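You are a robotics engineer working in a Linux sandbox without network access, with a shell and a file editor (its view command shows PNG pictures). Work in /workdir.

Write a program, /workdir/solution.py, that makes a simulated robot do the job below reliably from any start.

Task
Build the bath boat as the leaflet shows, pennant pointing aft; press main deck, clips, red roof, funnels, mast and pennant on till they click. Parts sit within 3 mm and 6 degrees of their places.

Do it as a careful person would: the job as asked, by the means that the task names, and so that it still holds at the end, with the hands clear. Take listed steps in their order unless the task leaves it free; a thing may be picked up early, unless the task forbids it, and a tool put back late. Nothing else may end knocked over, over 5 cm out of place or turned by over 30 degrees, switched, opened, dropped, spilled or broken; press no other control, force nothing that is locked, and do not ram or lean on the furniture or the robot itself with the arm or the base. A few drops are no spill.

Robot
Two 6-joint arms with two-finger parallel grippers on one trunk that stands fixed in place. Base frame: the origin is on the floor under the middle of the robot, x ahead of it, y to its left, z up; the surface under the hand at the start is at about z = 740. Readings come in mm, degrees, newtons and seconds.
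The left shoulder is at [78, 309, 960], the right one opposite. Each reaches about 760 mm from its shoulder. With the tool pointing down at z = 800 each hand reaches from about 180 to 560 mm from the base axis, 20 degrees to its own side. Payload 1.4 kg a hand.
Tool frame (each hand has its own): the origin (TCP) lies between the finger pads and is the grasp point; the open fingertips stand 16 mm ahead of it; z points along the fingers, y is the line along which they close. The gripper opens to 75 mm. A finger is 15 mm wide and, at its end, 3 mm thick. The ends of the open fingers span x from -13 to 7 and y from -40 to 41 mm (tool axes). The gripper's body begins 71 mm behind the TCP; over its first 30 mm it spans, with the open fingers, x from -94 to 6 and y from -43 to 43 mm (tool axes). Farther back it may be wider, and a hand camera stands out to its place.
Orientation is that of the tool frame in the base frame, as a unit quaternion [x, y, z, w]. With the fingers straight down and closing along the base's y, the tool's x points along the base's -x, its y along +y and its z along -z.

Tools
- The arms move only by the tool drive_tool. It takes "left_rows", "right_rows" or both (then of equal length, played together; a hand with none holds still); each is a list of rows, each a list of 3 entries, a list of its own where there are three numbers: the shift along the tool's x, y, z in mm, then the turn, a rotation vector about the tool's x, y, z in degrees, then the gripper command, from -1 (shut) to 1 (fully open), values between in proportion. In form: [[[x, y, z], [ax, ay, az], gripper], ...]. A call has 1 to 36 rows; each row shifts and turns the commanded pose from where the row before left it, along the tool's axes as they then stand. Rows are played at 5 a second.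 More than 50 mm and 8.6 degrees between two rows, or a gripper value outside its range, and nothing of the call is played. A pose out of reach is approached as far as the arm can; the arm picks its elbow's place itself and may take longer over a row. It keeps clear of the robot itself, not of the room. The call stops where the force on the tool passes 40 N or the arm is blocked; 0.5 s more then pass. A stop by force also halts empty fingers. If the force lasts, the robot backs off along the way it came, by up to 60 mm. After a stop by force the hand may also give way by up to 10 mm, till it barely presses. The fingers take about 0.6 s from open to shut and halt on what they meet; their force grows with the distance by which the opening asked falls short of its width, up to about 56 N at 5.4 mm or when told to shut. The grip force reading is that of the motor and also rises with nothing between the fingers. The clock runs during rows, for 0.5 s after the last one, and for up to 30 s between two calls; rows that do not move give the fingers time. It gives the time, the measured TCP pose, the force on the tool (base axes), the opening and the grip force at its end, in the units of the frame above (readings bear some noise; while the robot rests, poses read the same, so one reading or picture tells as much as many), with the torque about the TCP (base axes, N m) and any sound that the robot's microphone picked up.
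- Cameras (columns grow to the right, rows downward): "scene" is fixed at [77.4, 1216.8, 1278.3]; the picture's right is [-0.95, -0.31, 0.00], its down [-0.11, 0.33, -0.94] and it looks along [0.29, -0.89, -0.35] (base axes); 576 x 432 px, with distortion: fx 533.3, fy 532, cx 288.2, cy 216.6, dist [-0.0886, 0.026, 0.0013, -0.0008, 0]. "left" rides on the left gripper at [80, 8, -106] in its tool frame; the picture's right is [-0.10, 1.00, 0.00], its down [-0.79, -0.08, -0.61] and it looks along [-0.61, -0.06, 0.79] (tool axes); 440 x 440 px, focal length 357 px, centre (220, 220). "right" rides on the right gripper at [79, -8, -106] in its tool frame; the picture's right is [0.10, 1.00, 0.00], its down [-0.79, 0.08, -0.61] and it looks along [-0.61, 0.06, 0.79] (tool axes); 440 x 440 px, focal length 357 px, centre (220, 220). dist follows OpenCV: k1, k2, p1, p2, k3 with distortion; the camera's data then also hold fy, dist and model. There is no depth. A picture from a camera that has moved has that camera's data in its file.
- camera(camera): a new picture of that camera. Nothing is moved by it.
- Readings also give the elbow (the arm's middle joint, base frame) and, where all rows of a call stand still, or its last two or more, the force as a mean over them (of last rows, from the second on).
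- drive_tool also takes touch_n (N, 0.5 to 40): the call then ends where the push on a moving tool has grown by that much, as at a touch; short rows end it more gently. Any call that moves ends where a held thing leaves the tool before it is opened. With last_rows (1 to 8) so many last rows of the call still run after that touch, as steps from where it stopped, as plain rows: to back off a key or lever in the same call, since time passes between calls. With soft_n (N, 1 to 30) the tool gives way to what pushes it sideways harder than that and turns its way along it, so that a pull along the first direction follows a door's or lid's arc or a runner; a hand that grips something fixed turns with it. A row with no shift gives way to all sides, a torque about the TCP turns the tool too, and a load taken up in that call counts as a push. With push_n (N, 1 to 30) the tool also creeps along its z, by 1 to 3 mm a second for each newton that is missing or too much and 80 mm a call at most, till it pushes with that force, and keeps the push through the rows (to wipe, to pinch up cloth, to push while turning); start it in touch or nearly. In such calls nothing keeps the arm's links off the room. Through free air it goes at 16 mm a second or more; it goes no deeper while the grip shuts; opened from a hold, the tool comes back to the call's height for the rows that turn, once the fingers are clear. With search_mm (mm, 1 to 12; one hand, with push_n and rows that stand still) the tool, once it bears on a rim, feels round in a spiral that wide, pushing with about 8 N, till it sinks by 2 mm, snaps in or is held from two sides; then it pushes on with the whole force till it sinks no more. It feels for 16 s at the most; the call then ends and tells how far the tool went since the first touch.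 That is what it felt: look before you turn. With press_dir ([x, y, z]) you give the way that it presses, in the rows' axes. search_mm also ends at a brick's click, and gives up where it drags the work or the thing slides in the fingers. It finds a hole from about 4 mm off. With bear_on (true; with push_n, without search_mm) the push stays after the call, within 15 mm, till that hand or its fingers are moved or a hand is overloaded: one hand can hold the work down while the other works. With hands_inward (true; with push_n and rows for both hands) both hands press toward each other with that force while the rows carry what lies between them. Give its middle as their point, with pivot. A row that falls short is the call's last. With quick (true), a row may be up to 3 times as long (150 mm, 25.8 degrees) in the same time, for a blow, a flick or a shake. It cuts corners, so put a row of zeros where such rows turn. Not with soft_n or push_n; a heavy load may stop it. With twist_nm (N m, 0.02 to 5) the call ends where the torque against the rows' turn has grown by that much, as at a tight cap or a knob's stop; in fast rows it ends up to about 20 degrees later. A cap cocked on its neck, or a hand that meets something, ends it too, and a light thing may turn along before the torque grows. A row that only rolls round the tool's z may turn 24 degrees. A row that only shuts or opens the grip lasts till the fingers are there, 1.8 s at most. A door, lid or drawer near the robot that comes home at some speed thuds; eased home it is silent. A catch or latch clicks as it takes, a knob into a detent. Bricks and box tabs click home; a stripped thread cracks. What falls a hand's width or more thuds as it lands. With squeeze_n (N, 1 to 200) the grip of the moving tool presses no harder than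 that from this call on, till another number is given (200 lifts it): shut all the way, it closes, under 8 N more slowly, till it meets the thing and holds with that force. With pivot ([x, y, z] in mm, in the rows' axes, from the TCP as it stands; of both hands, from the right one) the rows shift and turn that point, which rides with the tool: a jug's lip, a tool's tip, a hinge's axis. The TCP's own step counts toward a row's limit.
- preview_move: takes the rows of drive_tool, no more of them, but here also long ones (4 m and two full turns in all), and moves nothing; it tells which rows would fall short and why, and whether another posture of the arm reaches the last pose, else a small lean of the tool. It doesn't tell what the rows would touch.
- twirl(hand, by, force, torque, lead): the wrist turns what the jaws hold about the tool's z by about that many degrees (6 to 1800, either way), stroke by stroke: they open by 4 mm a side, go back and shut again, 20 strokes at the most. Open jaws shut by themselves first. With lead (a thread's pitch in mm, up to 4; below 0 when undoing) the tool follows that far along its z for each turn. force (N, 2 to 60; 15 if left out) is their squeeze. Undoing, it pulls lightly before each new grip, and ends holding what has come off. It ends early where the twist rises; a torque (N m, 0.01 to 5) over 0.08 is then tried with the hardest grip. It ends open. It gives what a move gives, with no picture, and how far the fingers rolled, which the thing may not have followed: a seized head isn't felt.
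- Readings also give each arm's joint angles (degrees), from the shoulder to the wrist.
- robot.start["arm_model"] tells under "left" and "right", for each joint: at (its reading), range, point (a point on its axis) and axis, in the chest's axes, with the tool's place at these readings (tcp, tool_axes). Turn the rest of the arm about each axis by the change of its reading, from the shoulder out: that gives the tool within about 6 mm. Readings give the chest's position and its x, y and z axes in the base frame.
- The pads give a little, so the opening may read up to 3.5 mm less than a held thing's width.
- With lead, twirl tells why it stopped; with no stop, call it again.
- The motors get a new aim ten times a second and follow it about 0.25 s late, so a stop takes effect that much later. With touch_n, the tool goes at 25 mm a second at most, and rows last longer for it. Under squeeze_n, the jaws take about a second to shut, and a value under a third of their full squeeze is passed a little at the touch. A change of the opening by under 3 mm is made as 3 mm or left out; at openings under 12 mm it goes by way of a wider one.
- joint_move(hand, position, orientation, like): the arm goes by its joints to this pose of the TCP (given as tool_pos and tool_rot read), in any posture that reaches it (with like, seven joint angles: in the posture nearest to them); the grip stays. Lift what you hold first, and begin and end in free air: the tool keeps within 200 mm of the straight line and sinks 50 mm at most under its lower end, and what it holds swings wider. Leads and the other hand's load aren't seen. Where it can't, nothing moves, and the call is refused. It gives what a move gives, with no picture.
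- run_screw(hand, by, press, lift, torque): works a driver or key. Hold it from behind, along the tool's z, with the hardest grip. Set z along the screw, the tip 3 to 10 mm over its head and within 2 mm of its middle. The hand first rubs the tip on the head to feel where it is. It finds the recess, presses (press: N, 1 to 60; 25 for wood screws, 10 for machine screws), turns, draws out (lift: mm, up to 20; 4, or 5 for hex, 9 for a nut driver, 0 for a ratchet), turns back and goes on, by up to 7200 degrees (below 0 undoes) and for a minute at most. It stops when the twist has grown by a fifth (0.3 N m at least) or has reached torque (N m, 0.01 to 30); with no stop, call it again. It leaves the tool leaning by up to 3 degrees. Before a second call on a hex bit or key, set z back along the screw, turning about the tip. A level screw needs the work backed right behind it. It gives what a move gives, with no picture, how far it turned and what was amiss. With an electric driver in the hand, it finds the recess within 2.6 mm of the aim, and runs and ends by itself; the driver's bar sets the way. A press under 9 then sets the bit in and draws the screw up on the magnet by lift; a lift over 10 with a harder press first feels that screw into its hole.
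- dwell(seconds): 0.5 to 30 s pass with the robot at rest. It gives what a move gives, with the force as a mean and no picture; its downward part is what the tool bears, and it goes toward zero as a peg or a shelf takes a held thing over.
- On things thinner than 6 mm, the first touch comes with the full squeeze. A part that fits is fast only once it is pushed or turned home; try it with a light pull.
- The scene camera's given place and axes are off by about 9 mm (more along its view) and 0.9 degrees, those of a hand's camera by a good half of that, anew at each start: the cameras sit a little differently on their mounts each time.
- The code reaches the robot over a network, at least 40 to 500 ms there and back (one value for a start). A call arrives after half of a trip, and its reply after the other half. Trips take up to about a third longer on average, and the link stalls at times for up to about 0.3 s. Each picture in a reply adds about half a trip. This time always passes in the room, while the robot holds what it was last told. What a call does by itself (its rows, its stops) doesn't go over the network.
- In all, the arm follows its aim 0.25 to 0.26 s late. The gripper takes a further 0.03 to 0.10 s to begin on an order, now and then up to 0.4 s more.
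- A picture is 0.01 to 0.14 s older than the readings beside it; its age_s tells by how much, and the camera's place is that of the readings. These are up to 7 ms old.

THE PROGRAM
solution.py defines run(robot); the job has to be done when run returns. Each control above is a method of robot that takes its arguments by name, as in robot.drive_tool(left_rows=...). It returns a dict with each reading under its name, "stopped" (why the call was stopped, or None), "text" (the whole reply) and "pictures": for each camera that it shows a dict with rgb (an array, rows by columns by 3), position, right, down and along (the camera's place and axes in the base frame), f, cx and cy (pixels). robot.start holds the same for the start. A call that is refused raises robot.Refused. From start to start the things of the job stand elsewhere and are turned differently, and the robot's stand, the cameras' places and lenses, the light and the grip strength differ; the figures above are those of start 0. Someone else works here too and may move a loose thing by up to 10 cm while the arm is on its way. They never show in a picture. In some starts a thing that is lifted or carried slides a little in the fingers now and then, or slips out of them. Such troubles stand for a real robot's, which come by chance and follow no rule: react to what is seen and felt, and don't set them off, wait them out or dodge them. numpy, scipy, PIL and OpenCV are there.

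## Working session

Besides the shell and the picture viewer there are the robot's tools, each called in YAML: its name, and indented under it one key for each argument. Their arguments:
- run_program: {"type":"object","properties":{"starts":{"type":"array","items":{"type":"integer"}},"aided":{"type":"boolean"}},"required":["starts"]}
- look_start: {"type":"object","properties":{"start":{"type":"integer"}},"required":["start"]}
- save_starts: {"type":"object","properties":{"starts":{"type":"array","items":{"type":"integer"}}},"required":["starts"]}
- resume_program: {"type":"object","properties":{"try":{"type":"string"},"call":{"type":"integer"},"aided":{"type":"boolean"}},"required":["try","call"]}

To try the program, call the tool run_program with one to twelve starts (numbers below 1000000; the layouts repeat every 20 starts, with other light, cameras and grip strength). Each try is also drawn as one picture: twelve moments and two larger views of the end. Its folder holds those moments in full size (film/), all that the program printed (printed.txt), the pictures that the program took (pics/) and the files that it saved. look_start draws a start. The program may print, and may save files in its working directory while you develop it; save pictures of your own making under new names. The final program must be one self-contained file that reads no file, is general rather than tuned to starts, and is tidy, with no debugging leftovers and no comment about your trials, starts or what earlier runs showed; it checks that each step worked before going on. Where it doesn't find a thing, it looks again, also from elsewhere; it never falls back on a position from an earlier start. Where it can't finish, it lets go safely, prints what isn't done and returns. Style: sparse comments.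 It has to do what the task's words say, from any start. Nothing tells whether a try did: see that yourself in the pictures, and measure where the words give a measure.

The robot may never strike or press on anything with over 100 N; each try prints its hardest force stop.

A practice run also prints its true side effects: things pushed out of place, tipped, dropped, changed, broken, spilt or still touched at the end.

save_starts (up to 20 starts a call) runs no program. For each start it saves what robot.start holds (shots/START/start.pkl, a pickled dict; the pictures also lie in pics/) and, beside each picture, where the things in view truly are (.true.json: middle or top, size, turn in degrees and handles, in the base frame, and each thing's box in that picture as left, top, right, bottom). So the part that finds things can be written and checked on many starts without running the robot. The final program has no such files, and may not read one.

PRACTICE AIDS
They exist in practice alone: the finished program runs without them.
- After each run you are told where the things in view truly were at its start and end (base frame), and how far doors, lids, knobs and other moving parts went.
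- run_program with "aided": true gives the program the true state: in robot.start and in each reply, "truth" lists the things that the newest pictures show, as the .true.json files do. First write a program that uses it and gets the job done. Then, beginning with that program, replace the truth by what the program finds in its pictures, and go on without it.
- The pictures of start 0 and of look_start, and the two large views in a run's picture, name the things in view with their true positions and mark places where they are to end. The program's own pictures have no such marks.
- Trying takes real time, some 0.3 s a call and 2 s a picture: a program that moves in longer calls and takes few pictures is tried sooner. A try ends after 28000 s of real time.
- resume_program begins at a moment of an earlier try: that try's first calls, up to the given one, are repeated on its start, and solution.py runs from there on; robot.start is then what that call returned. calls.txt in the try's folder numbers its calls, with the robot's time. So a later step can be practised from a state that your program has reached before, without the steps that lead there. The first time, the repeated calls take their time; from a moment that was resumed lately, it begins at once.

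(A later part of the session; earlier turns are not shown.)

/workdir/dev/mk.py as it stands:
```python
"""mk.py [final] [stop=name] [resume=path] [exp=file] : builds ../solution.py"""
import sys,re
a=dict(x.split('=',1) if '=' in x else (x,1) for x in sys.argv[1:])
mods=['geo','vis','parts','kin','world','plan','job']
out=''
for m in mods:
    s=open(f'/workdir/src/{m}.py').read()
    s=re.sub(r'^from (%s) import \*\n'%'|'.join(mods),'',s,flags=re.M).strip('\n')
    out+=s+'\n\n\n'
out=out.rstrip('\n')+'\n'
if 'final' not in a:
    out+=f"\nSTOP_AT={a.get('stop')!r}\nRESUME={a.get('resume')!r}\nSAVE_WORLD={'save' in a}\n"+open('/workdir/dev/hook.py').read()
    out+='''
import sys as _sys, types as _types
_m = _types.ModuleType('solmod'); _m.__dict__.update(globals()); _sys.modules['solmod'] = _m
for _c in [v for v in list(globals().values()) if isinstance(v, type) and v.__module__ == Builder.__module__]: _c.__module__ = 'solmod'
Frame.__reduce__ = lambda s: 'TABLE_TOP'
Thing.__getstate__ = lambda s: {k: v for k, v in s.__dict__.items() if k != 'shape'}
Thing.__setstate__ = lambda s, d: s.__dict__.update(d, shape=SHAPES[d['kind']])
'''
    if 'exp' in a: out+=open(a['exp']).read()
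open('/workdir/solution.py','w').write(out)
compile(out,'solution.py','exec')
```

```bash
cd /workdir; cat src/plan.py
```

```text
from world import *


PALM = np.array([[-94, -65, -200], [10, 65, -54]])
LENS = np.array([[-22, -22, -28], [22, 22, 4]])
SPARE_ROOM = ((490, 120), (490, 50), (490, -20), (540, 50), (300, 390), (300, -300))


def raised(T, by):
    return pose(p=(0, 0, by)) @ T


def facing(heading, pitch):
    return rot('z', heading) @ rot('y', -pitch) @ DOWN


def box_gap(points, low, high):
    return np.maximum(np.subtract(low, points), np.subtract(points, high)).max(1)


def lowest(hand, T, opening=75, load=None):
    """Height of the lowest point of the gripper at pose T, and of its load."""
    corners = np.array([[5.1, 3, 16], [-2.7, 3, 16], [8, 4, 13], [-98, 24, -48], [10, 24, -54]]) + [0, opening / 2, 0]
    lens = apply(hand.mount, list(product(*LENS.T)))
    carried = [apply(load.local, load.shape.V)] if load else []
    return apply(T, np.vstack([corners, corners * [1, -1, 1], lens, *carried]))[:, 2].min()


def clearance(hand, T, points, opening, closed, floor):
    """Least distance to the points and to the floor, as the fingers at pose T close from one opening to another.

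    What is far from the fingertips is known less well and counts as nearer."""
    bottom = lowest(hand, T, opening)
    p = apply(inv(T), points[(points[:, 2] > bottom - 30) & (np.abs(points - T[:3, 3]).max(1) < 180)])
    x, y, z = p[:, 0], np.abs(p[:, 1]), p[:, 2]
    far, outer = np.interp(z, FINGER[:, 0], FINGER[:, 2]), np.interp(z, FINGER[:, 0], FINGER[:, 4])
    slant = np.interp(z, (-46, -30), (0.4, 0.74))
    fingers = np.max([z - 16, x - 8.5, (far - x) * slant, closed / 2 - y, (y - opening / 2 - outer) * 0.95], 0)
    gaps = np.min([fingers, box_gap(p, *PALM), box_gap(apply(inv(hand.mount), p), *LENS)], 0)
    return np.min(gaps - np.clip(0.07 * (norm(p - FINGERTIP) - 40), 0, 4), initial=bottom - floor)


def floor_under(shape, T):
    return np.clip(apply(T, shape.V)[:, 2].min(), TABLE, TRAY)


def ceiling(world, way):
    """A height above all that stands near a way or might have been pushed onto it."""
    tops, spots = [TRAY + (50 if all(thing.trust for thing in world.things) else 90)], np.array(way)[:, :2, 3]
    for thing in world.known():
        if not isinstance(thing.parent, Hand) and norm(spots - thing.centre[:2]).min() < 170 + thing.shape.radius:
            tops.append(apply(thing.pose, thing.shape.V)[:, 2].max())
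    return max(tops) + 12


def margin(hand, T):
    return posture(hand.side, hand.reading_for(T))[2]


def bearing(side, point):
    x, y = np.subtract(point[:2], BASES[side][:2])
    return np.degrees(np.arctan2(y, x))


def sweep(side, start, end):
    """Poses from one to the other, on an arc about the arm's base and without a turn past the wrist's stop."""
    base = BASES[side]

    def polar(T):
        x, y, z = T[:3, 3] - base
        heading = bearing(side, T[:3, 3])
        R = rot('z', -heading) @ T[:3, :3] @ DOWN
        lean = Rotation.from_matrix(R @ rot('z', -yaw_of(R))).as_rotvec(degrees=True)
        return np.r_[np.hypot(x, y), z, heading, yaw_of(R), lean]

    def cartesian(q):
        R = Rotation.from_rotvec(q[4:], degrees=True).as_matrix() @ rot('z', q[3]) @ DOWN
        return at(*base, q[2]) @ pose(R, (q[0], 0, q[1]))

    a, b = polar(start), polar(end)
    n = int(max(norm(start[:3, 3] - end[:3, 3]) / 30, norm((b - a)[3:]) / 12)) + 1
    return [cartesian(a + (b - a) * k / n) for k in range(1, n + 1)]


def above(hand, T, height, load=None):
    """The pose, raised till hand and load are above a height and leaned about the fingertips as the arm needs."""
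    tip, best = apply(T, FINGERTIP), (-np.inf, T)
    heading = rot('z', bearing(hand.side, tip))
    for lean in (0, 4, -4, 8, -8, 14, -14, 20, 28, 36, 45):
        R = heading @ rot('y', -lean) @ heading.T
        leaned = pose(R, tip - R @ tip) @ T
        leaned = raised(leaned, max(height - lowest(hand, leaned, hand.opening if load else 75, load), 0))
        best = max(best, (margin(hand, leaned), leaned), key=lambda option: option[0])
        if best[0] > 9:
            break
    return best[1]


def route(world, hand, goal, load=None):
    """Straight up, over everything, and down to the goal."""
    way = [hand.pose, *sweep(hand.side, hand.pose, goal)]
    height = ceiling(world, way)
    path = [above(hand, T, height, load) for T in way]
    climb = [above(hand, raised(hand.pose, 30), TABLE, load)] if path[0][2, 3] > hand.pose[2, 3] + 40 else []
    return [*climb, *path, goal] if path[-1][2, 3] > goal[2, 3] + 3 else [*climb, *path[:-1], goal]


def viewpoint(world, hand, spot, distance, turn=0):
    """A pose from which a spot shows just below the fingers, or None."""
    for farther, pitch in product((0, 30, 60, 90), range(10, 50, 5)):
        R = facing(bearing(hand.side, spot) + turn, pitch)
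        T = pose(R, spot - R @ apply(hand.mount, (distance + farther) * unit(np.array([0, -0.32, 1]))))
        if margin(hand, T) > 10 and lowest(hand, T) > ceiling(world, [T]):
            return T
    return None


def next_try(sight, lags):
    """Where to feel for a seat next.

    A picture is least sure along the line of sight. A part that stopped lower than its seat's rim is
    taken to be that much nearer on this line; the tries spiral round the place that follows from it."""
    if not lags:
        return np.zeros(3)
    along, k = unit(sight * [1, 1, 0]), len(lags) - 1
    middle = np.clip(np.median(lags) * norm(sight[:2]) / abs(sight[2]), -2.5, 2.5) * (0.6 if k else 1)
    u, v, _ = np.sqrt(k) * rot('z', 137.5 * k + 42.5)[0]
    return (middle + 0.85 * u) * along + 0.5 * v * np.cross(UP, along)


def free_spots(world, thing):
    """The places on the bare table where a part would have the most room, the best first."""
    points = world.obstacles([thing])[::5, :2]
    spots = [np.array([x, y, TABLE]) for x, y in SPARE_ROOM]
    rooms = [min(norm(points - spot[:2]).min() - thing.shape.radius, 45) for spot in spots]
    return [spot for spot, room in zip(spots, rooms) if room > max(rooms) - 15]


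class Grasp:
    """A hand's hold on a part, and the pose to which it can carry it."""

    def __init__(self, hand, hold, width, goal, cost, spin=0):
        self.hand, self.hold, self.width, self.goal, self.cost, self.spin = hand, hold, width, goal, cost, spin
        self.opening, self.reading, self.stopover = min(width + 14, 75) if width else 0, 0.0, False

    def resembles(self, other):
        return self.hand is other.hand and norm(untwist(inv(self.hold) @ other.hold)) < 12


def cheapest(world, thing, grasps, failed=(), pressing=False):
    """The best of the grasps that has room both where the thing is and where it is to go."""
    others = world.obstacles([thing]), world.obstacles([t for t in world.known() if t.rests_on(thing)])
    best = None
    for grasp in sorted(grasps, key=lambda grasp: grasp.cost):
        if best and grasp.cost > best.cost:
            break
        hand, places = grasp.hand, (thing.pose, grasp.goal)
        room = min(margin(hand, raised(T @ grasp.hold, by)) for T in places for by in (0, 45))
        if room < 3:
            continue
        grasp.cost += 6 * (room < 8)
        if pressing and margin(hand, straining(hand.side, grasp.goal @ grasp.hold, grasp.goal[:3, 3], 30)) < 2:
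            grasp.cost += 3
        gap = min(clearance(hand, raised(T @ grasp.hold, by), points, grasp.opening, grasp.width - 3,
                            floor_under(thing.shape, T)) + 5 * (by > 0)
                  for T, points in zip(places, others) for by in (0, 20))
        grasp.cost += 0.6 * max(6 - gap, 0) + 2 * sum(map(grasp.resembles, failed))
        if gap > 0.5 and (best is None or grasp.cost < best.cost):
            best = grasp
    return best


def grasps_to(goal, hands, thing, grips, spins=(0,), pressing=False):
    """Ways within reach to hold an upright thing and bring it to a goal, which may be turned by one of the spins."""
    for rank, (point, width, headings) in enumerate(grips):
        for heading, pitch, hand in product(headings, (*range(-5, 50, 5), 32.5), hands):
            R = facing(heading, pitch)
            hold = pose(R, point - R @ (FINGERTIP if width else FINGER_END))
            room = posture(hand.side, thing.pose @ hold)[2]
            for spin in spins if room > 0 else ():
                T = goal @ at(yaw=spin) @ hold
                least = min(room, posture(hand.side, T)[2])
                if least > 0:
                    cost = min(rank, 1) + 3 * (rank > 2) + abs(pitch - 8) / 15 + 75 / (least + 4)
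                    cost += 5 * bool(spin) + abs(spin) / 60 + 6 * (headings is AROUND and thing.kind in SYMMETRY)
                    cost += pressing * 4 * np.abs(give(hand.side, T, goal[:3, 3])[3:]).sum()
                    yield Grasp(hand, hold, width, goal @ at(yaw=spin), cost, spin)


def turns_left(kind, down):
    """How many quarter turns between the fingers bring a part from this side onto its foot."""
    side = np.abs(down).argmax()
    if side == 2:
        return 2 * (down[2] > 0)
    return 1 if any(axis == 1 - side for *_, axis in TURNING_GRIPS.get(kind, ())) else 2


def turning_holds(thing):
    """Holds from above on a tumbled part, with width and cost; the closing line should be one worth turning about."""
    kind, down = thing.kind, -thing.pose[2, :3]
    for point, width, axis in TURNING_GRIPS.get(kind, ()):
        frame = (rot('z', 90), np.eye(3), rot('x', 90))[axis]
        futile = min(turns_left(kind, sign * np.cross(frame[:, 1], down)) for sign in (1, -1)) >= turns_left(kind, down)
        for heading, pitch, depth in product(ACROSS, range(0, 360, 5), (4, 1)):
            R = frame @ facing(heading, pitch)
            if abs(down[axis]) < 0.5 and R[:, 2] @ down > 0.55:
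                yield pose(R, point - R @ (FINGERTIP - depth * UP)), width, 10 * futile - depth / 3


def grasps_to_turn(spots, hands, thing):
    """Ways to turn a tumbled part about the line along which the fingers close, and let it down on the table.

    One that lies too awkwardly for this is first laid down unturned, with that line toward the arm."""
    shape, down, floor = thing.shape, -thing.pose[2, :3], floor_under(thing.shape, thing.pose)
    body = apply(thing.pose, shape.skin[::3])
    for (hold, width, awkward), hand in product(turning_holds(thing), hands):
        T = thing.pose @ hold
        room = posture(hand.side, T)[2]
        if room < 8 or clearance(hand, T, body, width + 14, width + 3, floor) < 0.5:
            continue
        for pitch in range(-55, 80, 5):
            downs = [hold[:3, :3] @ -facing(0, pitch + error)[2] for error in (0, -5, 5)]
            sides = [shape.falls_on(d) for d in downs]
            left, fall = max(turns_left(thing.kind, side) for side in sides), np.degrees(norm(sides[0] - downs[0]))
            gains = fall < 35 and left < turns_left(thing.kind, down)
            elsewhere = [spot for spot in spots if norm(spot - thing.centre) > 60 and norm(downs[0] - down) < 0.05]
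            cost = 20 * left + fall / 3 + awkward + 3 * abs(T[2, 0] - 0.2) + abs(pitch) / 30
            for spot, turn in product(spots if gains else elsewhere, (90, -90, 70, -70)):
                goal = shape.laid(facing(bearing(hand.side, spot) + turn, pitch) @ hold[:3, :3].T, spot)
                least = min(room, posture(hand.side, goal @ hold)[2])
                if least > 8 and lowest(hand, goal @ hold, width + 14) > TABLE + 1:
                    yield Grasp(hand, hold, width, goal, cost + 2 * (abs(turn) < 90) + 75 / (least + 4))
```

```bash
cd /workdir; cat src/geo.py src/kin.py src/parts.py
```

```text
from collections import namedtuple
from contextlib import suppress
from copy import copy
from functools import cached_property
from itertools import product

import cv2
import numpy as np
from scipy.spatial import ConvexHull, cKDTree
from scipy.spatial.transform import Rotation


def rot(axis, degrees):
    return Rotation.from_euler(axis, degrees, degrees=True).as_matrix()


def pose(R=None, p=(0, 0, 0)):
    T = np.eye(4)
    T[:3, 3] = p
    if R is not None:
        T[:3, :3] = R
    return T


def at(x=0.0, y=0.0, z=0.0, yaw=0.0):
    return pose(rot('z', yaw), (x, y, z))


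def inv(T):
    return pose(T[:3, :3].T, -T[:3, :3].T @ T[:3, 3])


def apply(T, points):
    return np.asarray(points, float) @ T[:3, :3].T + T[:3, 3]


def twist(v):
    """Pose from a shift (mm) and a rotation vector (degrees)."""
    return pose(Rotation.from_rotvec(v[3:], degrees=True).as_matrix(), v[:3])


def untwist(T):
    return np.r_[T[:3, 3], Rotation.from_matrix(T[:3, :3]).as_rotvec(degrees=True)]


def yaw_of(T):
    return np.degrees(np.arctan2(T[1, 0] - T[0, 1], T[0, 0] + T[1, 1]))


def tilt_of(T):
    return np.degrees(np.arccos(np.clip(T[2, 2], -1, 1)))


def wrap(angle, period=360.0):
    return (angle + period / 2) % period - period / 2


def norm(v):
    return np.linalg.norm(v, axis=-1)


def unit(v):
    return v / np.maximum(norm(v), 1e-9)[..., None]


def loft(rings, colours, closed=False, bevel=0.0, place=None):
    """Solid through anticlockwise rings, listed from below; closed joins the last ring to the first."""
    n, m = len(rings[0]), len(rings)
    colours = [colours] * m if isinstance(colours, str) else colours
    faces = [([k * n + i, k * n + (i + 1) % n, (k + 1) % m * n + (i + 1) % n, (k + 1) % m * n + i], colours[k])
             for k in range(m if closed else m - 1) for i in range(n)]
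    if not closed:
        faces += [(list(range(n))[::-1], colours[0]), (list(range((m - 1) * n, m * n)), colours[-1])]
    points = np.vstack(rings)
    return points if place is None else apply(place, points), faces, bevel


def level(outline, z):
    return np.c_[outline, np.full(len(outline), z)]


def rectangle(length, width, x=0.0, y=0.0):
    return np.array([[-1, -1], [1, -1], [1, 1], [-1, 1]]) * [length / 2, width / 2] + [x, y]


def box(length, width, z0, z1, colour, x=0.0, y=0.0, **more):
    return loft([level(rectangle(length, width, x, y), z) for z in (z0, z1)], colour, **more)


def hood(length, width, height, wall, depth, colour, **more):
    """A box with a recess in its underside."""
    inner, outer = rectangle(length - 2 * wall, width - 2 * wall), rectangle(length, width)
    return loft([level(inner, depth), level(inner, 0), level(outer, 0), level(outer, height)], colour, **more)


def lathe(profile, colours, x=0.0, y=0.0, sides=24, **more):
    a = np.arange(sides) * 2 * np.pi / sides
    circle = np.c_[np.cos(a), np.sin(a)] / np.cos(np.pi / sides) ** 0.67
    return loft([level(circle * r + [x, y], z) for r, z in profile], colours, **more)


def adjoint(T):
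    R = T[:3, :3]
    return np.block([[R, np.radians(np.cross(T[:3, 3], R.T).T)], [np.zeros((3, 3)), R]])
from parts import *

UP = np.array([0.0, 0.0, 1.0])
DOWN = np.diag([-1.0, 1.0, -1.0])
BASES = {'left': np.array([60.0, 300.0, 960.0]), 'right': np.array([60.0, -300.0, 960.0])}
UPPER_ARM, FOREARM = 264.0, 252.3
JOINT_STIFFNESS = np.array([6.0, 7.0, 5.5, 0.2, 0.2, 0.17])  # N m per degree


def posture(side, T):
    """Axes of the six joints, points on them, and the least margin to a limit (degrees or mm)."""
    base = BASES[side]
    x, _, z = T[:3, :3].T
    wrist = apply(T, [-44, 0, -166.5])
    out = unit((wrist - base) * [1, 1, 0])
    across = np.array([-out[1], out[0], 0])
    link = unit(z - across * (across @ z))
    knuckle, shoulder = wrist - 73.8 * link, base + 20 * out
    span = norm(knuckle - shoulder)
    rise = np.arctan2(knuckle[2] - shoulder[2], (knuckle - shoulder) @ out)
    rise += np.arccos(np.clip((UPPER_ARM ** 2 + span ** 2 - FOREARM ** 2) / (2 * UPPER_ARM * span), -1, 1))
    elbow = shoulder + UPPER_ARM * (np.cos(rise) * out + np.sin(rise) * UP)
    fore = unit(knuckle - elbow)
    sway = (link @ out) * -UP + link[2] * out
    pitch = np.degrees(np.arctan2(fore @ -sway, fore @ link))
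    roll = np.degrees(np.arctan2(np.cross(sway, x) @ z, sway @ x))
    off_body = (apply(T, [[80, 0, -106], [0, 0, 0]])[:, ::2] - [[192, 878], [230, 870]]).max(1).min()
    off_other_arm = norm(T[:2, 3] - base[:2] * [1, -1]) - 290
    margin = min(UPPER_ARM + FOREARM - span, span - 200, 88 - abs(pitch - 13.75), 118 - abs(roll),
                 70 - abs(np.degrees(np.arcsin(across @ z))), off_body, off_other_arm)
    axes = np.array([UP, across, across, across, sway, z])
    return axes, np.array([base, shoulder, elbow, knuckle, wrist, wrist]), margin


def sways(side, T):
    """Whether the arm is stretched so far that it swings on for a second after a move."""
    points = posture(side, T)[1]
    return norm(points[3] - points[1]) > 460


def bent(T, axes, points, degrees):
    turns = Rotation.from_rotvec(axes * degrees[:, None], degrees=True).as_matrix()
    for R, point in zip(turns[::-1], points[::-1]):
        T = pose(R, point - R @ point) @ T
    return T


def give(side, T, point, force=-UP):
    """Degrees by which the joints yield when the hand exerts a force at a point."""
    axes, points, _ = posture(side, T)
    return np.cross(axes, point - points) @ force / 1000 / JOINT_STIFFNESS


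def straining(side, T, point, force, share=0.7, sideways=np.zeros(3)):
    """The aim at which a hand that is held at T pushes down at a point; the wrist is given a share of its part."""
    axes, points, _ = posture(side, T)
    down = force * give(side, T, point) * np.repeat([1, share], 3)
    return bent(T, axes, points, down + give(side, T, point, sideways))
from vis import *

TABLE, TRAY = 740.0, 744.6
LYING = pose(rot('x', 90))


def boat_outline(*starboard):
    half = np.array(starboard, float) * [1, -1]
    return np.vstack([half, half[::-1] * [1, -1]])


def inset(outline, by):
    n = unit(np.roll(outline, -1, 0) - outline)[:, ::-1] * [-1, 1]
    m = np.roll(n, 1, 0)
    return outline + by * (n + m) / (1 + (n * m).sum(1))[:, None]


def hull_shape():
    rim = boat_outline((-99.9, 55), (53.9, 55), (99, 44), (129, 25), (141, 8))
    walls = [(5.9, 0), (0, 33.8), (0, 44), (2.4, 44), (2.4, 33), (2.8, 32.5), (8.2, 5)]
    solids = [loft([level(inset(rim, by), z) for by, z in walls], ['red'] + ['white'] * 3 + ['red'] * 3)]
    for x, length, width in ((-53.8, 55.2, 43.2), (33, 71, 37.5)):
        solids.append(loft([level(rectangle(length - by, width - by, x), z)
                            for by, z in ((0, 5), (0, 11.8), (5.4, 11.8), (5.4, 5))], 'red', closed=True))
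    for y in (40, -40):
        for aft, fore, top in ((-141.8, -132.8, 41.7), (-132.8, -123, 25.5), (-123, -99.9, 41.7)):
            solids.append(box(fore - aft, 10, 16.3, top, 'red', (aft + fore) / 2, y))
    return Shape(*solids)


def deck_shape():
    edge = boat_outline((-116.8, 50.8), (32.9, 50.8), (76.8, 40.1), (105.4, 21.9), (116.1, 6.7))
    rings = [lathe([(14.4, 4.3), (14.4, 9.2), (11.8, 9.2), (11.8, 4.3)], 'tan', x, y, closed=True)
             for x, y in ((-98.2, 28.4), (-98.2, -28.4), (65, 0))]
    pegs = [lathe([(r, 4.3), (r, top)], 'tan', x, y, sides=16)
            for x, y, r, top in ((33, 28, 4.8, 15.4), (33, -28, 4.8, 15.4), (98, 0, 3.3, 14.5))]
    return Shape(loft([level(edge, 0), level(edge, 4.3)], 'tan'),
                 box(68.2, 41.2, 4.3, 19.7, 'tan', -32, bevel=1.3), *rings, *pegs)


def wheel_shape():
    return Shape(*[lathe([(21.9, z), (21.9, z + 3.2)], 'yellow', place=LYING, sides=32) for z in (-33, 29.8)],
                 *[box(3, 41.8, -29.8, 29.8, 'yellow', place=LYING @ at(yaw=a)) for a in (0, 60, 120)],
                 lathe([(4, -46.8), (4, 46.8)], 'steel', place=LYING, sides=12))


def sailor_shape(colour):
    return Shape(lathe([(10.8, 0), (11, 18), (10.6, 20.4), (5.8, 26.7)], colour),
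                 lathe([(5.8, 26.7), (8.2, 29.9), (9.4, 38.7)], 'skin'),
                 lathe([(9.5, 38.7), (9.5, 41.2), (6, 44.2)], 'white'))


def house_shape(length, width, height, sill, lintel, side_panes, end_panes):
    """Panes are given as their width and the places of their middles."""
    return Shape(hood(length, width, height, 3.3, height - 3.3, 'white', bevel=0.5),
                 *[box(side_panes[0], 1, sill, lintel, 'glass', x, s * (width / 2 - 0.4))
                   for x in side_panes[1] for s in (1, -1)],
                 *[box(1, end_panes[0], sill, lintel, 'glass', s * (length / 2 - 0.4), y)
                   for y in end_panes[1] for s in (1, -1)])


def stack(colour, *steps):
    bottoms = [0] + [top for _, top in steps]
    return [lathe([(r, z), (r, top)], colour) for (r, top), z in zip(steps, bottoms)]


SHAPES = {
    'hull': hull_shape(),
    'deck': deck_shape(),
    'wheel': wheel_shape(),
    'motor': Shape(box(48, 36, 0, 22.6, 'green', bevel=3), lathe([(11.5, 22.6), (11.5, 23.4)], 'white')),
    'ballast': Shape(box(61.4, 30.1, 0, 19.7, 'steel', bevel=1.5)),
    'clip': Shape(box(25.4, 11.9, 7.3, 17, 'black', bevel=1.2), box(7.8, 9.4, 0, 7.3, 'black')),
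    'cabin': house_shape(76.6, 48.7, 30.9, 9.4, 22.6, (9.9, np.arange(-2, 3) * 13.75), (14.4, (-10.2, 10.2))),
    'sun deck': Shape(hood(83.4, 55.6, 12.2, 3, 6.2, 'blue', bevel=1),
                      box(27, 27, 12.2, 21.5, 'blue', 20.2, bevel=0.6), lathe([(6.7, 12.2), (6.7, 24.3)], 'blue', -21.8)),
    'life ring': Shape(lathe([(13.8, 0), (16.3, 2.5), (16.3, 6.7), (13.8, 9.2), (10.2, 9.2), (7.7, 6.7),
                              (7.7, 2.5), (10.2, 0)], 'orange', closed=True)),
    'wheelhouse': house_shape(35.5, 35.5, 27, 9.2, 18.3, *[(9.8, (-6.9, 6.9))] * 2),
    'roof': Shape(hood(42.3, 42.3, 12, 3, 6.2, 'red', bevel=0.5)),
    'orange sailor': sailor_shape('orange'),
    'green sailor': sailor_shape('green'),
    'blue sailor': sailor_shape('blue'),
    'mast': Shape(*stack('brown', (7.8, 12.4), (5.8, 69.8), (3.2, 82.4))),
    'funnel': Shape(lathe([(10, 0), (10, 36), (10, 46), (10, 56)], ['yellow', 'red', 'yellow', 'yellow']),
                    lathe([(5.5, 56), (5.5, 65.4)], 'yellow')),
    'pennant': Shape(lathe([(7, 0), (7, 18.1), (5.1, 20.3)], 'pink'),
                     loft([level([[-6, 2.5], [-6, 19.2], [-33, 11.3]], z) for z in (-1.5, 1.5)], 'pink', place=LYING)),
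    'crown': Shape(lathe([(12.3, 0), (12.3, 13.4), (6, 13.4), (6, 0)], 'black', closed=True)),
}

CRADLE = Shape(*[box(24, 12, -30, 12, 'tray', 0, y) for y in (40, -40)])

# Turns about the upright axis that leave a part looking the same; the parts not listed are round.
SYMMETRY = {'hull': 360, 'deck': 360, 'sun deck': 360, 'pennant': 360, 'wheelhouse': 90, 'roof': 90,
            'wheel': 180, 'motor': 180, 'ballast': 180, 'clip': 180, 'cabin': 180}
LOOSE_ON_TOP = ('life ring', 'orange sailor', 'green sailor', 'blue sailor', 'crown')
SHOULDERED = ('deck', 'mast')  # held just above a shoulder, so that sliding fingers still press
STAND_HEIGHT = {'hull': TABLE, 'wheel': 774.4, 'clip': 747.0}

# The leaflet's steps: name, kind, what carries it, its place there, how deep it engages, whether it clicks.
Step = namedtuple('Step', 'name kind base place depth clicks')
STEPS = [Step(*step) for step in (
    ('motor', 'motor', 'hull', (-53.8, 0, 5), 7, False),
    ('ballast', 'ballast', 'hull', (33, 0, 5), 7, False),
    ('deck', 'deck', 'hull', (20.8, 0, 34.8), 9, True),
    ('wheel', 'wheel', 'hull', (-127.9, 0, 29.6), 17, False),
    ('port clip', 'clip', 'hull', (-127.9, 40, 34.5), 8.5, True),
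    ('starboard clip', 'clip', 'hull', (-127.9, -40, 34.5), 8.5, True),
    ('cabin', 'cabin', 'deck', (-32, 0, 4.3), 16, False),
    ('sun deck', 'sun deck', 'cabin', (0, 0, 24.8), 6.2, False),
    ('life ring', 'life ring', 'sun deck', (-21.8, 0, 12.2), 12, False),
    ('wheelhouse', 'wheelhouse', 'sun deck', (20.2, 0, 12.2), 9.5, False),
    ('roof', 'roof', 'wheelhouse', (0, 0, 20.8), 6.2, True),
    ('orange sailor', 'orange sailor', 'deck', (65, 0, 4.3), 4.9, False),
    ('green sailor', 'green sailor', 'deck', (-98.2, 28.4, 4.3), 4.9, False),
    ('blue sailor', 'blue sailor', 'deck', (-98.2, -28.4, 4.3), 4.9, False),
    ('mast', 'mast', 'deck', (98, 0, 4.3), 10, True),
    ('port funnel', 'funnel', 'deck', (33, 28, 4.3), 11, True),
    ('starboard funnel', 'funnel', 'deck', (33, -28, 4.3), 11, True),
    ('pennant', 'pennant', 'mast', (0, 0, 69.8), 12.5, True),
    ('port crown', 'crown', 'port funnel', (0, 0, 56), 9.5, False),
    ('starboard crown', 'crown', 'starboard funnel', (0, 0, 56), 9.5, False),
)]

# Ways to hold a part: where the fingertips go, the width there, and the headings of the hand in the part's frame.
ALONG, ACROSS, AROUND = (90, -90), (0, 180), tuple(range(-180, 180, 15))
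GRIPS = {
    'hull': [((-98.6, 0, 33), 8, ALONG), ((-98.7, 0, 40.3), 2.4, ALONG),
             *[((x, y, 40.3), 2.4, ACROSS) for x in (0, -45) for y in (53.8, -53.8)]],
    'motor': [((0, 0, 10), 47.6, ALONG), ((0, 0, 10), 35.6, ACROSS)],
    'ballast': [((0, 0, 10), 61.4, ALONG), ((0, 0, 10), 30.1, ACROSS)],
    'deck': [((-32, 0, 8), 67.6, ALONG)],
    'wheel': [((0, 0, 10), 3, ALONG)],
    'clip': [((0, y, z), 25.4, ALONG) for z, y in ((10, 0), (10, 3.5), (10, -3.5), (12.5, 5), (12.5, -5))],
    'cabin': [((0, 0, 13), 48.7, ACROSS)],
    'sun deck': [((20, 0, 15), 26.6, ALONG), ((0, 0, 4), 55.3, ACROSS), ((-21.8, 0, 16), 13.4, AROUND)],
    'life ring': [((0, 0, 2.8), 32.6, AROUND)],
    'wheelhouse': [((0, 0, 12), 35.5, ALONG + ACROSS)],
    'roof': [((0, 0, 3.5), 42.3, ALONG + ACROSS), *[((0, y, 4.5), 42.3, ALONG) for y in (7, -7)],
             *[((x, 0, 4.5), 42.3, ACROSS) for x in (7, -7)]],
    'mast': [((0, 0, z), 11.6, AROUND) for z in (15.5, 32, 48)],
    'funnel': [((0, 0, z), 20, AROUND) for z in (24, 38)],
    'pennant': [((0, 0, 4), 14, (0, 15, -15, 180, 165, -165))],
    'crown': [((0, 0, 3), 24.8, AROUND)],
    **{colour + ' sailor': [((0, 0, 9), 22, AROUND)] for colour in ('orange', 'green', 'blue')},
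}

# Held so, a part hides the boat from the camera and can only be laid down elsewhere.
SHIFTING_GRIPS = {'deck': [((-12, 0, 8), 40.8, ACROSS)]}

# Ways to hold a part that has tumbled: the middle of the grip, its width, and the part's axis along which it closes.
TURNING_GRIPS = {
    'motor': [((0, 0, 11), width, axis) for axis, width in enumerate((47.6, 35.6, 22.6))],
    'ballast': [((0, 0, 10), width, axis) for axis, width in enumerate((61.4, 30.1, 19.7))],
    'wheelhouse': [((0, 0, 13.5), width, axis) for axis, width in enumerate((35.5, 35.5, 27))],
    'roof': [((0, 0, 6), width, axis) for axis, width in enumerate((42.3, 42.3, 12))],
    'clip': [((0, 0, 12), width, axis) for axis, width in enumerate((25.4, 11.9))],
    'cabin': [((0, 0, 15), 48.7, 1), *[((x, y, 15.4), 30.9, 2) for x in (28, -28) for y in (14, -14)]],
    'sun deck': [((20, 0, 19.5), 26.6, 0), *[((x, 0, 6), 55.3, 1) for x in (0, 25, -25)],
                 *[((x, y, 6), 12.2, 2) for x in (34, -34) for y in (21, -21)]],
    'life ring': [((0, 0, 4.6), 32.6, 1)],
    'mast': [((0, 0, 40), 11.6, 1)],
    'funnel': [((0, 0, 32), 20, 1)],
    'pennant': [((0, 0, 9), 14, 1), ((0, 0, 10), 20.3, 2)],
    'crown': [((0, 0, 6.7), 24.8, 1)],
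    **{colour + ' sailor': [((0, 0, 14), 22, 1)] for colour in ('orange', 'green', 'blue')},
}

FINGERTIP, FINGER_END = np.array([0.5, 0.0, 16.0]), np.array([3.2, 0.0, 16.0])
# Sections of a finger in the tool frame: z, near x, far x, inner y, outer y.
FINGER = np.array([[-66, 8.8, -92, 3.0, 22.0], [-53, 8.8, -92, 2.8, 22.0], [-46, 8.8, -68, 2.6, 19.5],
                   [-36, 8.8, -49, 2.0, 15.2], [-24, 8.8, -39.4, 1.5, 10.2], [-12, 8.3, -28.4, 0.7, 6.1],
                   [-2, 8.4, -19.7, 0.1, 4.3], [6, 8.3, -12.7, -0.1, 3.0], [13, 8.0, -5.3, -0.2, 2.0],
                   [16, 5.1, -2.7, 0.1, 1.8]])


def gripper_shape(opening):
    fingers = [loft([level(np.array([[far, inner], [near, inner], [near, outer], [far, outer]])[::s] * [1, s]
                           + [0, s * opening / 2], z) for z, near, far, inner, outer in FINGER], 'finger')
               for s in (1, -1)]
    return Shape(*fingers, box(104, 150, -100, -64, 'finger', -42))
```

```bash
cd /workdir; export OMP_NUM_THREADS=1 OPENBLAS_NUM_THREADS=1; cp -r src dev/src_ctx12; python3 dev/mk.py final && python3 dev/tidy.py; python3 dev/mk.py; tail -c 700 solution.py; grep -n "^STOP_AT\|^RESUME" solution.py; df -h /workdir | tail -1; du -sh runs
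```

```text
unused ['run', '_', '__contains__']
keys ['_rows'] 2042 lines
 in n else n for n in (NOTES if len(NOTES) < 15 else NOTES[:7] + ['...'] + NOTES[-7:]))); _print('named', len(b.named), 'calls', CALLS[0], 'looks', len(LOG), 'real %.0f' % (_time.time() - t0), 'cpu %.0f' % _time.process_time())

import sys as _sys, types as _types
_m = _types.ModuleType('solmod'); _m.__dict__.update(globals()); _sys.modules['solmod'] = _m
for _c in [v for v in list(globals().values()) if isinstance(v, type) and v.__module__ == Builder.__module__]: _c.__module__ = 'solmod'
Frame.__reduce__ = lambda s: 'TABLE_TOP'
Thing.__getstate__ = lambda s: {k: v for k, v in s.__dict__.items() if k != 'shape'}
Thing.__setstate__ = lambda s, d: s.__dict__.update(d, shape=SHAPES[d['kind']])
2043:STOP_AT=None
2044:RESUME=None
/dev/vda        252G   12G   70G  15% /
10G	runs
```

run_program:
  starts: [85,86,87,88,89,90,91,92]

```text
start 85: the program ran to its end; ended at 1001 s after 695 calls; force stops 0; side effects: none; picture: runs/052_start85/film.png
truly, at the start (base frame, mm): boat hull middle [515.0, 51.0, 762.0], turned -92.0 degrees; ballast weight middle [423.0, 450.0, 755.0], turned -90.0 degrees; clockwork motor middle [423.0, 365.0, 757.0], turned -90.0 degrees; paddle wheel middle [450.0, 272.0, 775.0], turned -90.0 degrees; saloon cabin middle [500.0, 450.0, 760.0], turned -90.0 degrees; sun deck middle [645.0, -170.0, 757.0], turned -90.0 degrees; wheelhouse middle [645.0, -265.0, 758.0], turned -90.0 degrees; life ring middle [570.0, -340.0, 749.0], turned -90.0 degrees; funnel crown middle [495.0, -150.0, 752.0], turned -90.0 degrees; funnel crown middle [495.0, -210.0, 752.0], turned -90.0 degrees; blue sailor middle [423.0, -330.0, 767.0], turned -90.0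 degrees; green sailor middle [423.0, -160.0, 767.0], turned -90.0 degrees; orange sailor middle [423.0, -245.0, 767.0], turned -90.0 degrees; boat deck middle [627.0, 363.0, 755.0], turned -90.0 degrees; axle clip middle [530.0, 385.0, 756.0], turned -90.0 degrees; axle clip middle [530.0, 325.0, 756.0], turned -90.0 degrees
truly, at the end (base frame, mm): boat hull middle [375.0, 47.0, 762.0], turned -89.0 degrees; paddle wheel middle [373.0, 174.0, 770.0], turned -89.0 degrees; saloon cabin middle [376.0, 57.0, 794.0], turned -89.0 degrees; sun deck middle [376.0, 58.0, 816.0], turned -89.0 degrees; wheelhouse middle [377.0, 38.0, 829.0], turned -89.0 degrees; life ring middle [375.0, 80.0, 820.0], turned -85.0 degrees; funnel crown middle [348.0, -9.0, 842.0], turned -89.0 degrees; funnel crown middle [404.0, -8.0, 842.0], turned -88.0 degrees; blue sailor middle [346.0, 122.0, 801.0], turned -89.0 degrees; green sailor middle [402.0, 123.0, 801.0], turned -89.0 degrees; orange sailor middle [377.0, -39.0, 801.0], turned -88.0 degrees; boat deck middle [376.0, 26.0, 785.0], turned -89.0 degrees; axle clip middle [333.0, 173.0, 784.0], turned -89.0 degrees; axle clip middle [413.0, 175.0, 784.0], turned -88.0 degrees; wheelhouse roof middle [377.0, 38.0, 843.0], turned -88.0 degrees; funnel middle [348.0, -8.0, 812.0], turned -88.0 degrees
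36 Trouble: the hull is not where it was
695 The boat is built.
named 21 calls 695 looks 194 real 1520 cpu 198

start 86: the program ran to its end; ended at 1226 s after 864 calls; force stops 0; side effects: none; picture: runs/052_start86/film.png
truly, at the start (base frame, mm): boat hull middle [512.0, 48.0, 762.0], turned -91.0 degrees; ballast weight middle [428.0, 446.0, 755.0], turned -89.0 degrees; clockwork motor middle [429.0, 361.0, 757.0], turned -89.0 degrees; paddle wheel middle [457.0, 269.0, 775.0], turned -89.0 degrees; saloon cabin middle [505.0, 447.0, 760.0], turned -89.0 degrees; sun deck middle [658.0, -171.0, 757.0], turned -89.0 degrees; wheelhouse middle [659.0, -266.0, 758.0], turned -89.0 degrees; life ring middle [585.0, -342.0, 749.0], turned -89.0 degrees; funnel crown middle [508.0, -153.0, 752.0], turned -89.0 degrees; funnel crown middle [509.0, -213.0, 752.0], turned -89.0 degrees; blue sailor middle [438.0, -334.0, 767.0], turned -89.0 degrees; green sailor middle [436.0, -164.0, 767.0], turned -89.0 degrees; orange sailor middle [437.0, -249.0, 767.0], turned -89.0 degrees; boat deck middle [633.0, 362.0, 755.0], turned -89.0 degrees; axle clip middle [536.0, 382.0, 756.0], turned -89.0 degrees; axle clip middle [537.0, 322.0, 756.0], turned -89.0 degrees
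truly, at the end (base frame, mm): boat hull middle [371.0, 38.0, 762.0], turned -87.0 degrees; paddle wheel middle [365.0, 165.0, 770.0], turned -87.0 degrees; saloon cabin middle [372.0, 49.0, 794.0], turned -87.0 degrees; sun deck middle [372.0, 49.0, 816.0], turned -87.0 degrees; wheelhouse middle [374.0, 30.0, 829.0], turned -87.0 degrees; life ring middle [371.0, 72.0, 820.0], turned -115.0 degrees; funnel crown middle [402.0, -16.0, 842.0], turned -87.0 degrees; funnel crown middle [347.0, -18.0, 842.0], turned -87.0 degrees; blue sailor middle [340.0, 112.0, 801.0], turned -86.0 degrees; green sailor middle [396.0, 115.0, 801.0], turned -86.0 degrees; orange sailor middle [376.0, -48.0, 801.0], turned -86.0 degrees; boat deck middle [372.0, 17.0, 785.0], turned -87.0 degrees; axle clip middle [325.0, 163.0, 784.0], turned -87.0 degrees; axle clip middle [405.0, 167.0, 784.0], turned -87.0 degrees; wheelhouse roof middle [374.0, 30.0, 843.0], turned -87.0 degrees; funnel middle [346.0, -18.0, 812.0], turned -87.0 degrees
73 slip motor [ 2.   0.   9.7 -0.3  2.7 -0.2]
243 Trouble: the deck does not go in
245 moved ['deck 3[ 5.7  2.3  6.8]']
247 moved ['deck 3[ 5.7  2.2  5.9]']
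249 moved ['deck 3[ 5.3  1.7  6.4]']
864 The boat is built.
named 21 calls 864 looks 216 real 1858 cpu 298

start 87: the program ran to its end; ended at 977 s after 689 calls; force stops 0; side effects: none; picture: runs/052_start87/film.png
truly, at the start (base frame, mm): boat hull middle [527.0, 59.0, 762.0], turned -89.0 degrees; ballast weight middle [429.0, 446.0, 755.0], turned -91.0 degrees; clockwork motor middle [427.0, 361.0, 757.0], turned -91.0 degrees; paddle wheel middle [453.0, 268.0, 775.0], turned -91.0 degrees; saloon cabin middle [506.0, 444.0, 760.0], turned -91.0 degrees; sun deck middle [641.0, -178.0, 757.0], turned -91.0 degrees; wheelhouse middle [639.0, -273.0, 758.0], turned -91.0 degrees; life ring middle [563.0, -347.0, 749.0], turned -91.0 degrees; funnel crown middle [491.0, -156.0, 752.0], turned -91.0 degrees; funnel crown middle [490.0, -216.0, 752.0], turned -91.0 degrees; blue sailor middle [416.0, -335.0, 767.0], turned -91.0 degrees; green sailor middle [419.0, -164.0, 767.0], turned -91.0 degrees; orange sailor middle [418.0, -250.0, 767.0], turned -91.0 degrees; boat deck middle [632.0, 356.0, 755.0], turned -91.0 degrees; axle clip middle [535.0, 379.0, 756.0], turned -91.0 degrees; axle clip middle [534.0, 319.0, 756.0], turned -91.0 degrees
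truly, at the end (base frame, mm): boat hull middle [363.0, 50.0, 762.0], turned -88.0 degrees; paddle wheel middle [360.0, 177.0, 770.0], turned -89.0 degrees; saloon cabin middle [364.0, 61.0, 794.0], turned -89.0 degrees; sun deck middle [364.0, 61.0, 816.0], turned -89.0 degrees; wheelhouse middle [365.0, 42.0, 829.0], turned -89.0 degrees; life ring middle [364.0, 84.0, 820.0], turned -89.0 degrees; funnel crown middle [336.0, -5.0, 842.0], turned -88.0 degrees; funnel crown middle [392.0, -4.0, 842.0], turned -90.0 degrees; blue sailor middle [334.0, 125.0, 801.0], turned -90.0 degrees; green sailor middle [390.0, 127.0, 801.0], turned -92.0 degrees; orange sailor middle [365.0, -36.0, 801.0], turned -90.0 degrees; boat deck middle [364.0, 29.0, 785.0], turned -89.0 degrees; axle clip middle [320.0, 176.0, 784.0], turned -88.0 degrees; axle clip middle [400.0, 178.0, 784.0], turned -88.0 degrees; wheelhouse roof middle [365.0, 42.0, 843.0], turned -89.0 degrees; funnel middle [337.0, -5.0, 812.0], turned -90.0 degrees
36 Trouble: the hull is not where it was
58 slip motor [-0.6 -0.2 -0.   0.6  4.3  0. ]
689 The boat is built.
named 21 calls 689 looks 194 real 1520 cpu 213

start 88: the program ran to its end; ended at 966 s after 669 calls; force stops 0; side effects: none; picture: runs/052_start88/film.png
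truly, at the start (base frame, mm): boat hull middle [532.0, 67.0, 762.0], turned -85.0 degrees; ballast weight middle [423.0, 450.0, 755.0], turned -90.0 degrees; clockwork motor middle [423.0, 365.0, 757.0], turned -90.0 degrees; paddle wheel middle [450.0, 272.0, 775.0], turned -90.0 degrees; saloon cabin middle [500.0, 450.0, 760.0], turned -90.0 degrees; sun deck middle [645.0, -170.0, 757.0], turned -90.0 degrees; wheelhouse middle [645.0, -265.0, 758.0], turned -90.0 degrees; life ring middle [570.0, -340.0, 749.0], turned -90.0 degrees; funnel crown middle [495.0, -150.0, 752.0], turned -90.0 degrees; funnel crown middle [495.0, -210.0, 752.0], turned -90.0 degrees; blue sailor middle [423.0, -330.0, 767.0], turned -90.0 degrees; green sailor middle [423.0, -160.0, 767.0], turned -90.0 degrees; orange sailor middle [423.0, -245.0, 767.0], turned -90.0 degrees; boat deck middle [627.0, 363.0, 755.0], turned -90.0 degrees; axle clip middle [530.0, 385.0, 756.0], turned -90.0 degrees; axle clip middle [530.0, 325.0, 756.0], turned -90.0 degrees
truly, at the end (base frame, mm): boat hull middle [367.0, 46.0, 762.0], turned -88.0 degrees; paddle wheel middle [363.0, 174.0, 770.0], turned -89.0 degrees; saloon cabin middle [368.0, 56.0, 794.0], turned -88.0 degrees; sun deck middle [368.0, 57.0, 816.0], turned -88.0 degrees; wheelhouse middle [369.0, 38.0, 829.0], turned -88.0 degrees; life ring middle [368.0, 79.0, 820.0], turned -89.0 degrees; funnel crown middle [341.0, -9.0, 842.0], turned -89.0 degrees; funnel crown middle [397.0, -7.0, 842.0], turned -89.0 degrees; blue sailor middle [337.0, 121.0, 801.0], turned -90.0 degrees; green sailor middle [394.0, 124.0, 801.0], turned -88.0 degrees; orange sailor middle [369.0, -40.0, 801.0], turned -88.0 degrees; boat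 deck middle [368.0, 25.0, 785.0], turned -88.0 degrees; axle clip middle [403.0, 175.0, 784.0], turned -87.0 degrees; axle clip middle [323.0, 172.0, 784.0], turned -88.0 degrees; wheelhouse roof middle [369.0, 38.0, 843.0], turned -89.0 degrees; funnel middle [341.0, -9.0, 812.0], turned -89.0 degrees
669 The boat is built.
named 21 calls 669 looks 186 real 1452 cpu 194

start 89: the program ran to its end; ended at 1103 s after 739 calls; force stops 0; side effects: none; picture: runs/052_start89/film.png
truly, at the start (base frame, mm): boat hull middle [555.0, 66.0, 762.0], turned -87.0 degrees; ballast weight middle [423.0, 450.0, 755.0], turned -90.0 degrees; clockwork motor middle [423.0, 365.0, 757.0], turned -90.0 degrees; paddle wheel middle [450.0, 272.0, 775.0], turned -90.0 degrees; saloon cabin middle [500.0, 450.0, 760.0], turned -90.0 degrees; sun deck middle [645.0, -170.0, 757.0], turned -90.0 degrees; wheelhouse middle [645.0, -265.0, 758.0], turned -90.0 degrees; life ring middle [570.0, -340.0, 749.0], turned -90.0 degrees; funnel crown middle [495.0, -150.0, 752.0], turned -90.0 degrees; funnel crown middle [495.0, -210.0, 752.0], turned -90.0 degrees; blue sailor middle [423.0, -330.0, 767.0], turned -90.0 degrees; green sailor middle [423.0, -160.0, 767.0], turned -90.0 degrees; orange sailor middle [423.0, -245.0, 767.0], turned -90.0 degrees; boat deck middle [627.0, 363.0, 755.0], turned -90.0 degrees; axle clip middle [530.0, 385.0, 756.0], turned -90.0 degrees; axle clip middle [530.0, 325.0, 756.0], turned -90.0 degrees
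truly, at the end (base frame, mm): boat hull middle [370.0, 47.0, 762.0], turned -89.0 degrees; paddle wheel middle [368.0, 175.0, 770.0], turned -89.0 degrees; saloon cabin middle [370.0, 57.0, 794.0], turned -89.0 degrees; sun deck middle [371.0, 57.0, 816.0], turned -89.0 degrees; wheelhouse middle [372.0, 37.0, 829.0], turned -89.0 degrees; life ring middle [370.0, 80.0, 820.0], turned -90.0 degrees; funnel crown middle [343.0, -8.0, 842.0], turned -90.0 degrees; funnel crown middle [398.0, -8.0, 842.0], turned -89.0 degrees; blue sailor middle [340.0, 123.0, 801.0], turned -89.0 degrees; green sailor middle [397.0, 123.0, 801.0], turned -89.0 degrees; orange sailor middle [371.0, -39.0, 801.0], turned -89.0 degrees; boat deck middle [370.0, 26.0, 785.0], turned -89.0 degrees; axle clip middle [408.0, 175.0, 784.0], turned -88.0 degrees; wheelhouse roof middle [372.0, 37.0, 843.0], turned -90.0 degrees; funnel middle [399.0, -7.0, 812.0], turned -91.0 degrees; funnel middle [343.0, -8.0, 812.0], turned -89.0 degrees
103 Trouble: the fingers missed the deck
105 moved ['deck 3[-30.    7.1   0.3]']
453 slip green sailor [-3.   0.1  1.6 -0.2  0.4  0.1]
739 The boat is built.
named 21 calls 739 looks 198 real 1679 cpu 248

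start 90: the program ran to its end; ended at 1078 s after 646 calls; force stops 0; side effects: none; picture: runs/052_start90/film.png
truly, at the start (base frame, mm): boat hull middle [547.0, 62.0, 762.0], turned -82.0 degrees; ballast weight middle [423.0, 450.0, 755.0], turned -90.0 degrees; clockwork motor middle [423.0, 365.0, 757.0], turned -90.0 degrees; paddle wheel middle [450.0, 272.0, 775.0], turned -90.0 degrees; saloon cabin middle [500.0, 450.0, 760.0], turned -90.0 degrees; sun deck middle [645.0, -170.0, 757.0], turned -90.0 degrees; wheelhouse middle [645.0, -265.0, 758.0], turned -90.0 degrees; life ring middle [570.0, -340.0, 749.0], turned -90.0 degrees; funnel crown middle [495.0, -150.0, 752.0], turned -90.0 degrees; funnel crown middle [495.0, -210.0, 752.0], turned -90.0 degrees; blue sailor middle [423.0, -330.0, 767.0], turned -90.0 degrees; green sailor middle [423.0, -160.0, 767.0], turned -90.0 degrees; orange sailor middle [423.0, -245.0, 767.0], turned -90.0 degrees; boat deck middle [627.0, 363.0, 755.0], turned -90.0 degrees; axle clip middle [530.0, 385.0, 756.0], turned -90.0 degrees; axle clip middle [530.0, 325.0, 756.0], turned -90.0 degrees
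truly, at the end (base frame, mm): boat hull middle [358.0, 49.0, 762.0], turned -89.0 degrees; paddle wheel middle [356.0, 176.0, 770.0], turned -89.0 degrees; saloon cabin middle [359.0, 60.0, 794.0], turned -89.0 degrees; sun deck middle [359.0, 61.0, 816.0], turned -89.0 degrees; wheelhouse middle [360.0, 40.0, 829.0], turned -89.0 degrees; life ring middle [359.0, 83.0, 820.0], turned -89.0 degrees; funnel crown middle [332.0, -6.0, 842.0], turned -89.0 degrees; funnel crown middle [388.0, -5.0, 842.0], turned -89.0 degrees; blue sailor middle [330.0, 125.0, 801.0], turned -90.0 degrees; green sailor middle [386.0, 126.0, 801.0], turned -89.0 degrees; orange sailor middle [360.0, -37.0, 801.0], turned -89.0 degrees; boat deck middle [359.0, 28.0, 785.0], turned -89.0 degrees; axle clip middle [316.0, 176.0, 784.0], turned -89.0 degrees; axle clip middle [396.0, 177.0, 784.0], turned -88.0 degrees; wheelhouse roof middle [360.0, 40.0, 843.0], turned -89.0 degrees; funnel middle [331.0, -6.0, 812.0], turned -89.0 degrees
56 slip motor [-0.   0.   0.3  0.1  4.5 -0.1]
646 The boat is built.
named 21 calls 646 looks 185 real 1600 cpu 201

start 91: the program ran to its end; ended at 968 s after 656 calls; force stops 0; side effects: none; picture: runs/052_start91/film.png
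truly, at the start (base frame, mm): boat hull middle [512.0, 54.0, 762.0], turned -98.0 degrees; ballast weight middle [407.0, 446.0, 755.0], turned -90.0 degrees; clockwork motor middle [407.0, 361.0, 757.0], turned -90.0 degrees; paddle wheel middle [435.0, 269.0, 775.0], turned -90.0 degrees; saloon cabin middle [484.0, 447.0, 760.0], turned -90.0 degrees; sun deck middle [632.0, -173.0, 757.0], turned -90.0 degrees; wheelhouse middle [632.0, -268.0, 758.0], turned -90.0 degrees; life ring middle [558.0, -343.0, 749.0], turned -90.0 degrees; funnel crown middle [482.0, -154.0, 752.0], turned -90.0 degrees; funnel crown middle [482.0, -214.0, 752.0], turned -90.0 degrees; blue sailor middle [410.0, -334.0, 767.0], turned -90.0 degrees; green sailor middle [410.0, -164.0, 767.0], turned -90.0 degrees; orange sailor middle [410.0, -249.0, 767.0], turned -90.0 degrees; boat deck middle [612.0, 361.0, 755.0], turned -90.0 degrees; axle clip middle [514.0, 382.0, 756.0], turned -90.0 degrees; axle clip middle [515.0, 322.0, 756.0], turned -90.0 degrees
truly, at the end (base frame, mm): boat hull middle [362.0, 46.0, 762.0], turned -89.0 degrees; paddle wheel middle [362.0, 173.0, 770.0], turned -89.0 degrees; saloon cabin middle [363.0, 56.0, 794.0], turned -90.0 degrees; sun deck middle [364.0, 56.0, 816.0], turned -90.0 degrees; wheelhouse middle [364.0, 36.0, 829.0], turned -90.0 degrees; life ring middle [362.0, 78.0, 820.0], turned -89.0 degrees; funnel crown middle [335.0, -9.0, 842.0], turned -90.0 degrees; funnel crown middle [391.0, -9.0, 842.0], turned -90.0 degrees; blue sailor middle [334.0, 122.0, 801.0], turned -90.0 degrees; green sailor middle [390.0, 123.0, 801.0], turned -89.0 degrees; orange sailor middle [363.0, -41.0, 801.0], turned -90.0 degrees; boat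 deck middle [363.0, 25.0, 785.0], turned -90.0 degrees; axle clip middle [321.0, 173.0, 784.0], turned -89.0 degrees; axle clip middle [401.0, 174.0, 784.0], turned -89.0 degrees; wheelhouse roof middle [364.0, 36.0, 843.0], turned -90.0 degrees; funnel middle [335.0, -9.0, 812.0], turned -90.0 degrees
656 The boat is built.
named 21 calls 656 looks 185 real 1482 cpu 211

start 92: the program ran to its end; ended at 1009 s after 669 calls; force stops 0; side effects: none; picture: runs/052_start92/film.png
truly, at the start (base frame, mm): boat hull middle [555.0, 63.0, 762.0], turned -97.0 degrees; ballast weight middle [415.0, 449.0, 755.0], turned -89.0 degrees; clockwork motor middle [416.0, 364.0, 757.0], turned -89.0 degrees; paddle wheel middle [445.0, 272.0, 775.0], turned -89.0 degrees; saloon cabin middle [492.0, 450.0, 760.0], turned -89.0 degrees; sun deck middle [647.0, -167.0, 757.0], turned -89.0 degrees; wheelhouse middle [648.0, -262.0, 758.0], turned -89.0 degrees; life ring middle [575.0, -339.0, 749.0], turned -89.0 degrees; funnel crown middle [497.0, -150.0, 752.0], turned -89.0 degrees; funnel crown middle [498.0, -210.0, 752.0], turned -89.0 degrees; blue sailor middle [427.0, -331.0, 767.0], turned -89.0 degrees; green sailor middle [425.0, -161.0, 767.0], turned -89.0 degrees; orange sailor middle [426.0, -246.0, 767.0], turned -89.0 degrees; boat deck middle [620.0, 366.0, 755.0], turned -89.0 degrees; axle clip middle [523.0, 386.0, 756.0], turned -89.0 degrees; axle clip middle [524.0, 326.0, 756.0], turned -89.0 degrees
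truly, at the end (base frame, mm): boat hull middle [364.0, 49.0, 762.0], turned -89.0 degrees; paddle wheel middle [361.0, 177.0, 770.0], turned -88.0 degrees; saloon cabin middle [364.0, 59.0, 794.0], turned -89.0 degrees; sun deck middle [364.0, 59.0, 816.0], turned -89.0 degrees; wheelhouse middle [365.0, 40.0, 829.0], turned -89.0 degrees; life ring middle [364.0, 82.0, 820.0], turned -89.0 degrees; funnel crown middle [337.0, -6.0, 842.0], turned -88.0 degrees; funnel crown middle [393.0, -5.0, 842.0], turned -88.0 degrees; blue sailor middle [334.0, 125.0, 801.0], turned -88.0 degrees; green sailor middle [390.0, 126.0, 801.0], turned -87.0 degrees; orange sailor middle [365.0, -38.0, 801.0], turned -88.0 degrees; boat deck middle [364.0, 28.0, 785.0], turned -89.0 degrees; axle clip middle [321.0, 175.0, 784.0], turned -88.0 degrees; axle clip middle [401.0, 177.0, 784.0], turned -88.0 degrees; wheelhouse roof middle [365.0, 40.0, 843.0], turned -89.0 degrees; funnel middle [337.0, -6.0, 812.0], turned -88.0 degrees
59 slip motor [ 0.1 -0.   0.1  0.1  4.6  0.2]
61 slip motor [ 0.2  0.1 -0.9 -0.2 -4.2 -0.5]
669 The boat is built.
named 21 calls 669 looks 192 real 1537 cpu 243
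```

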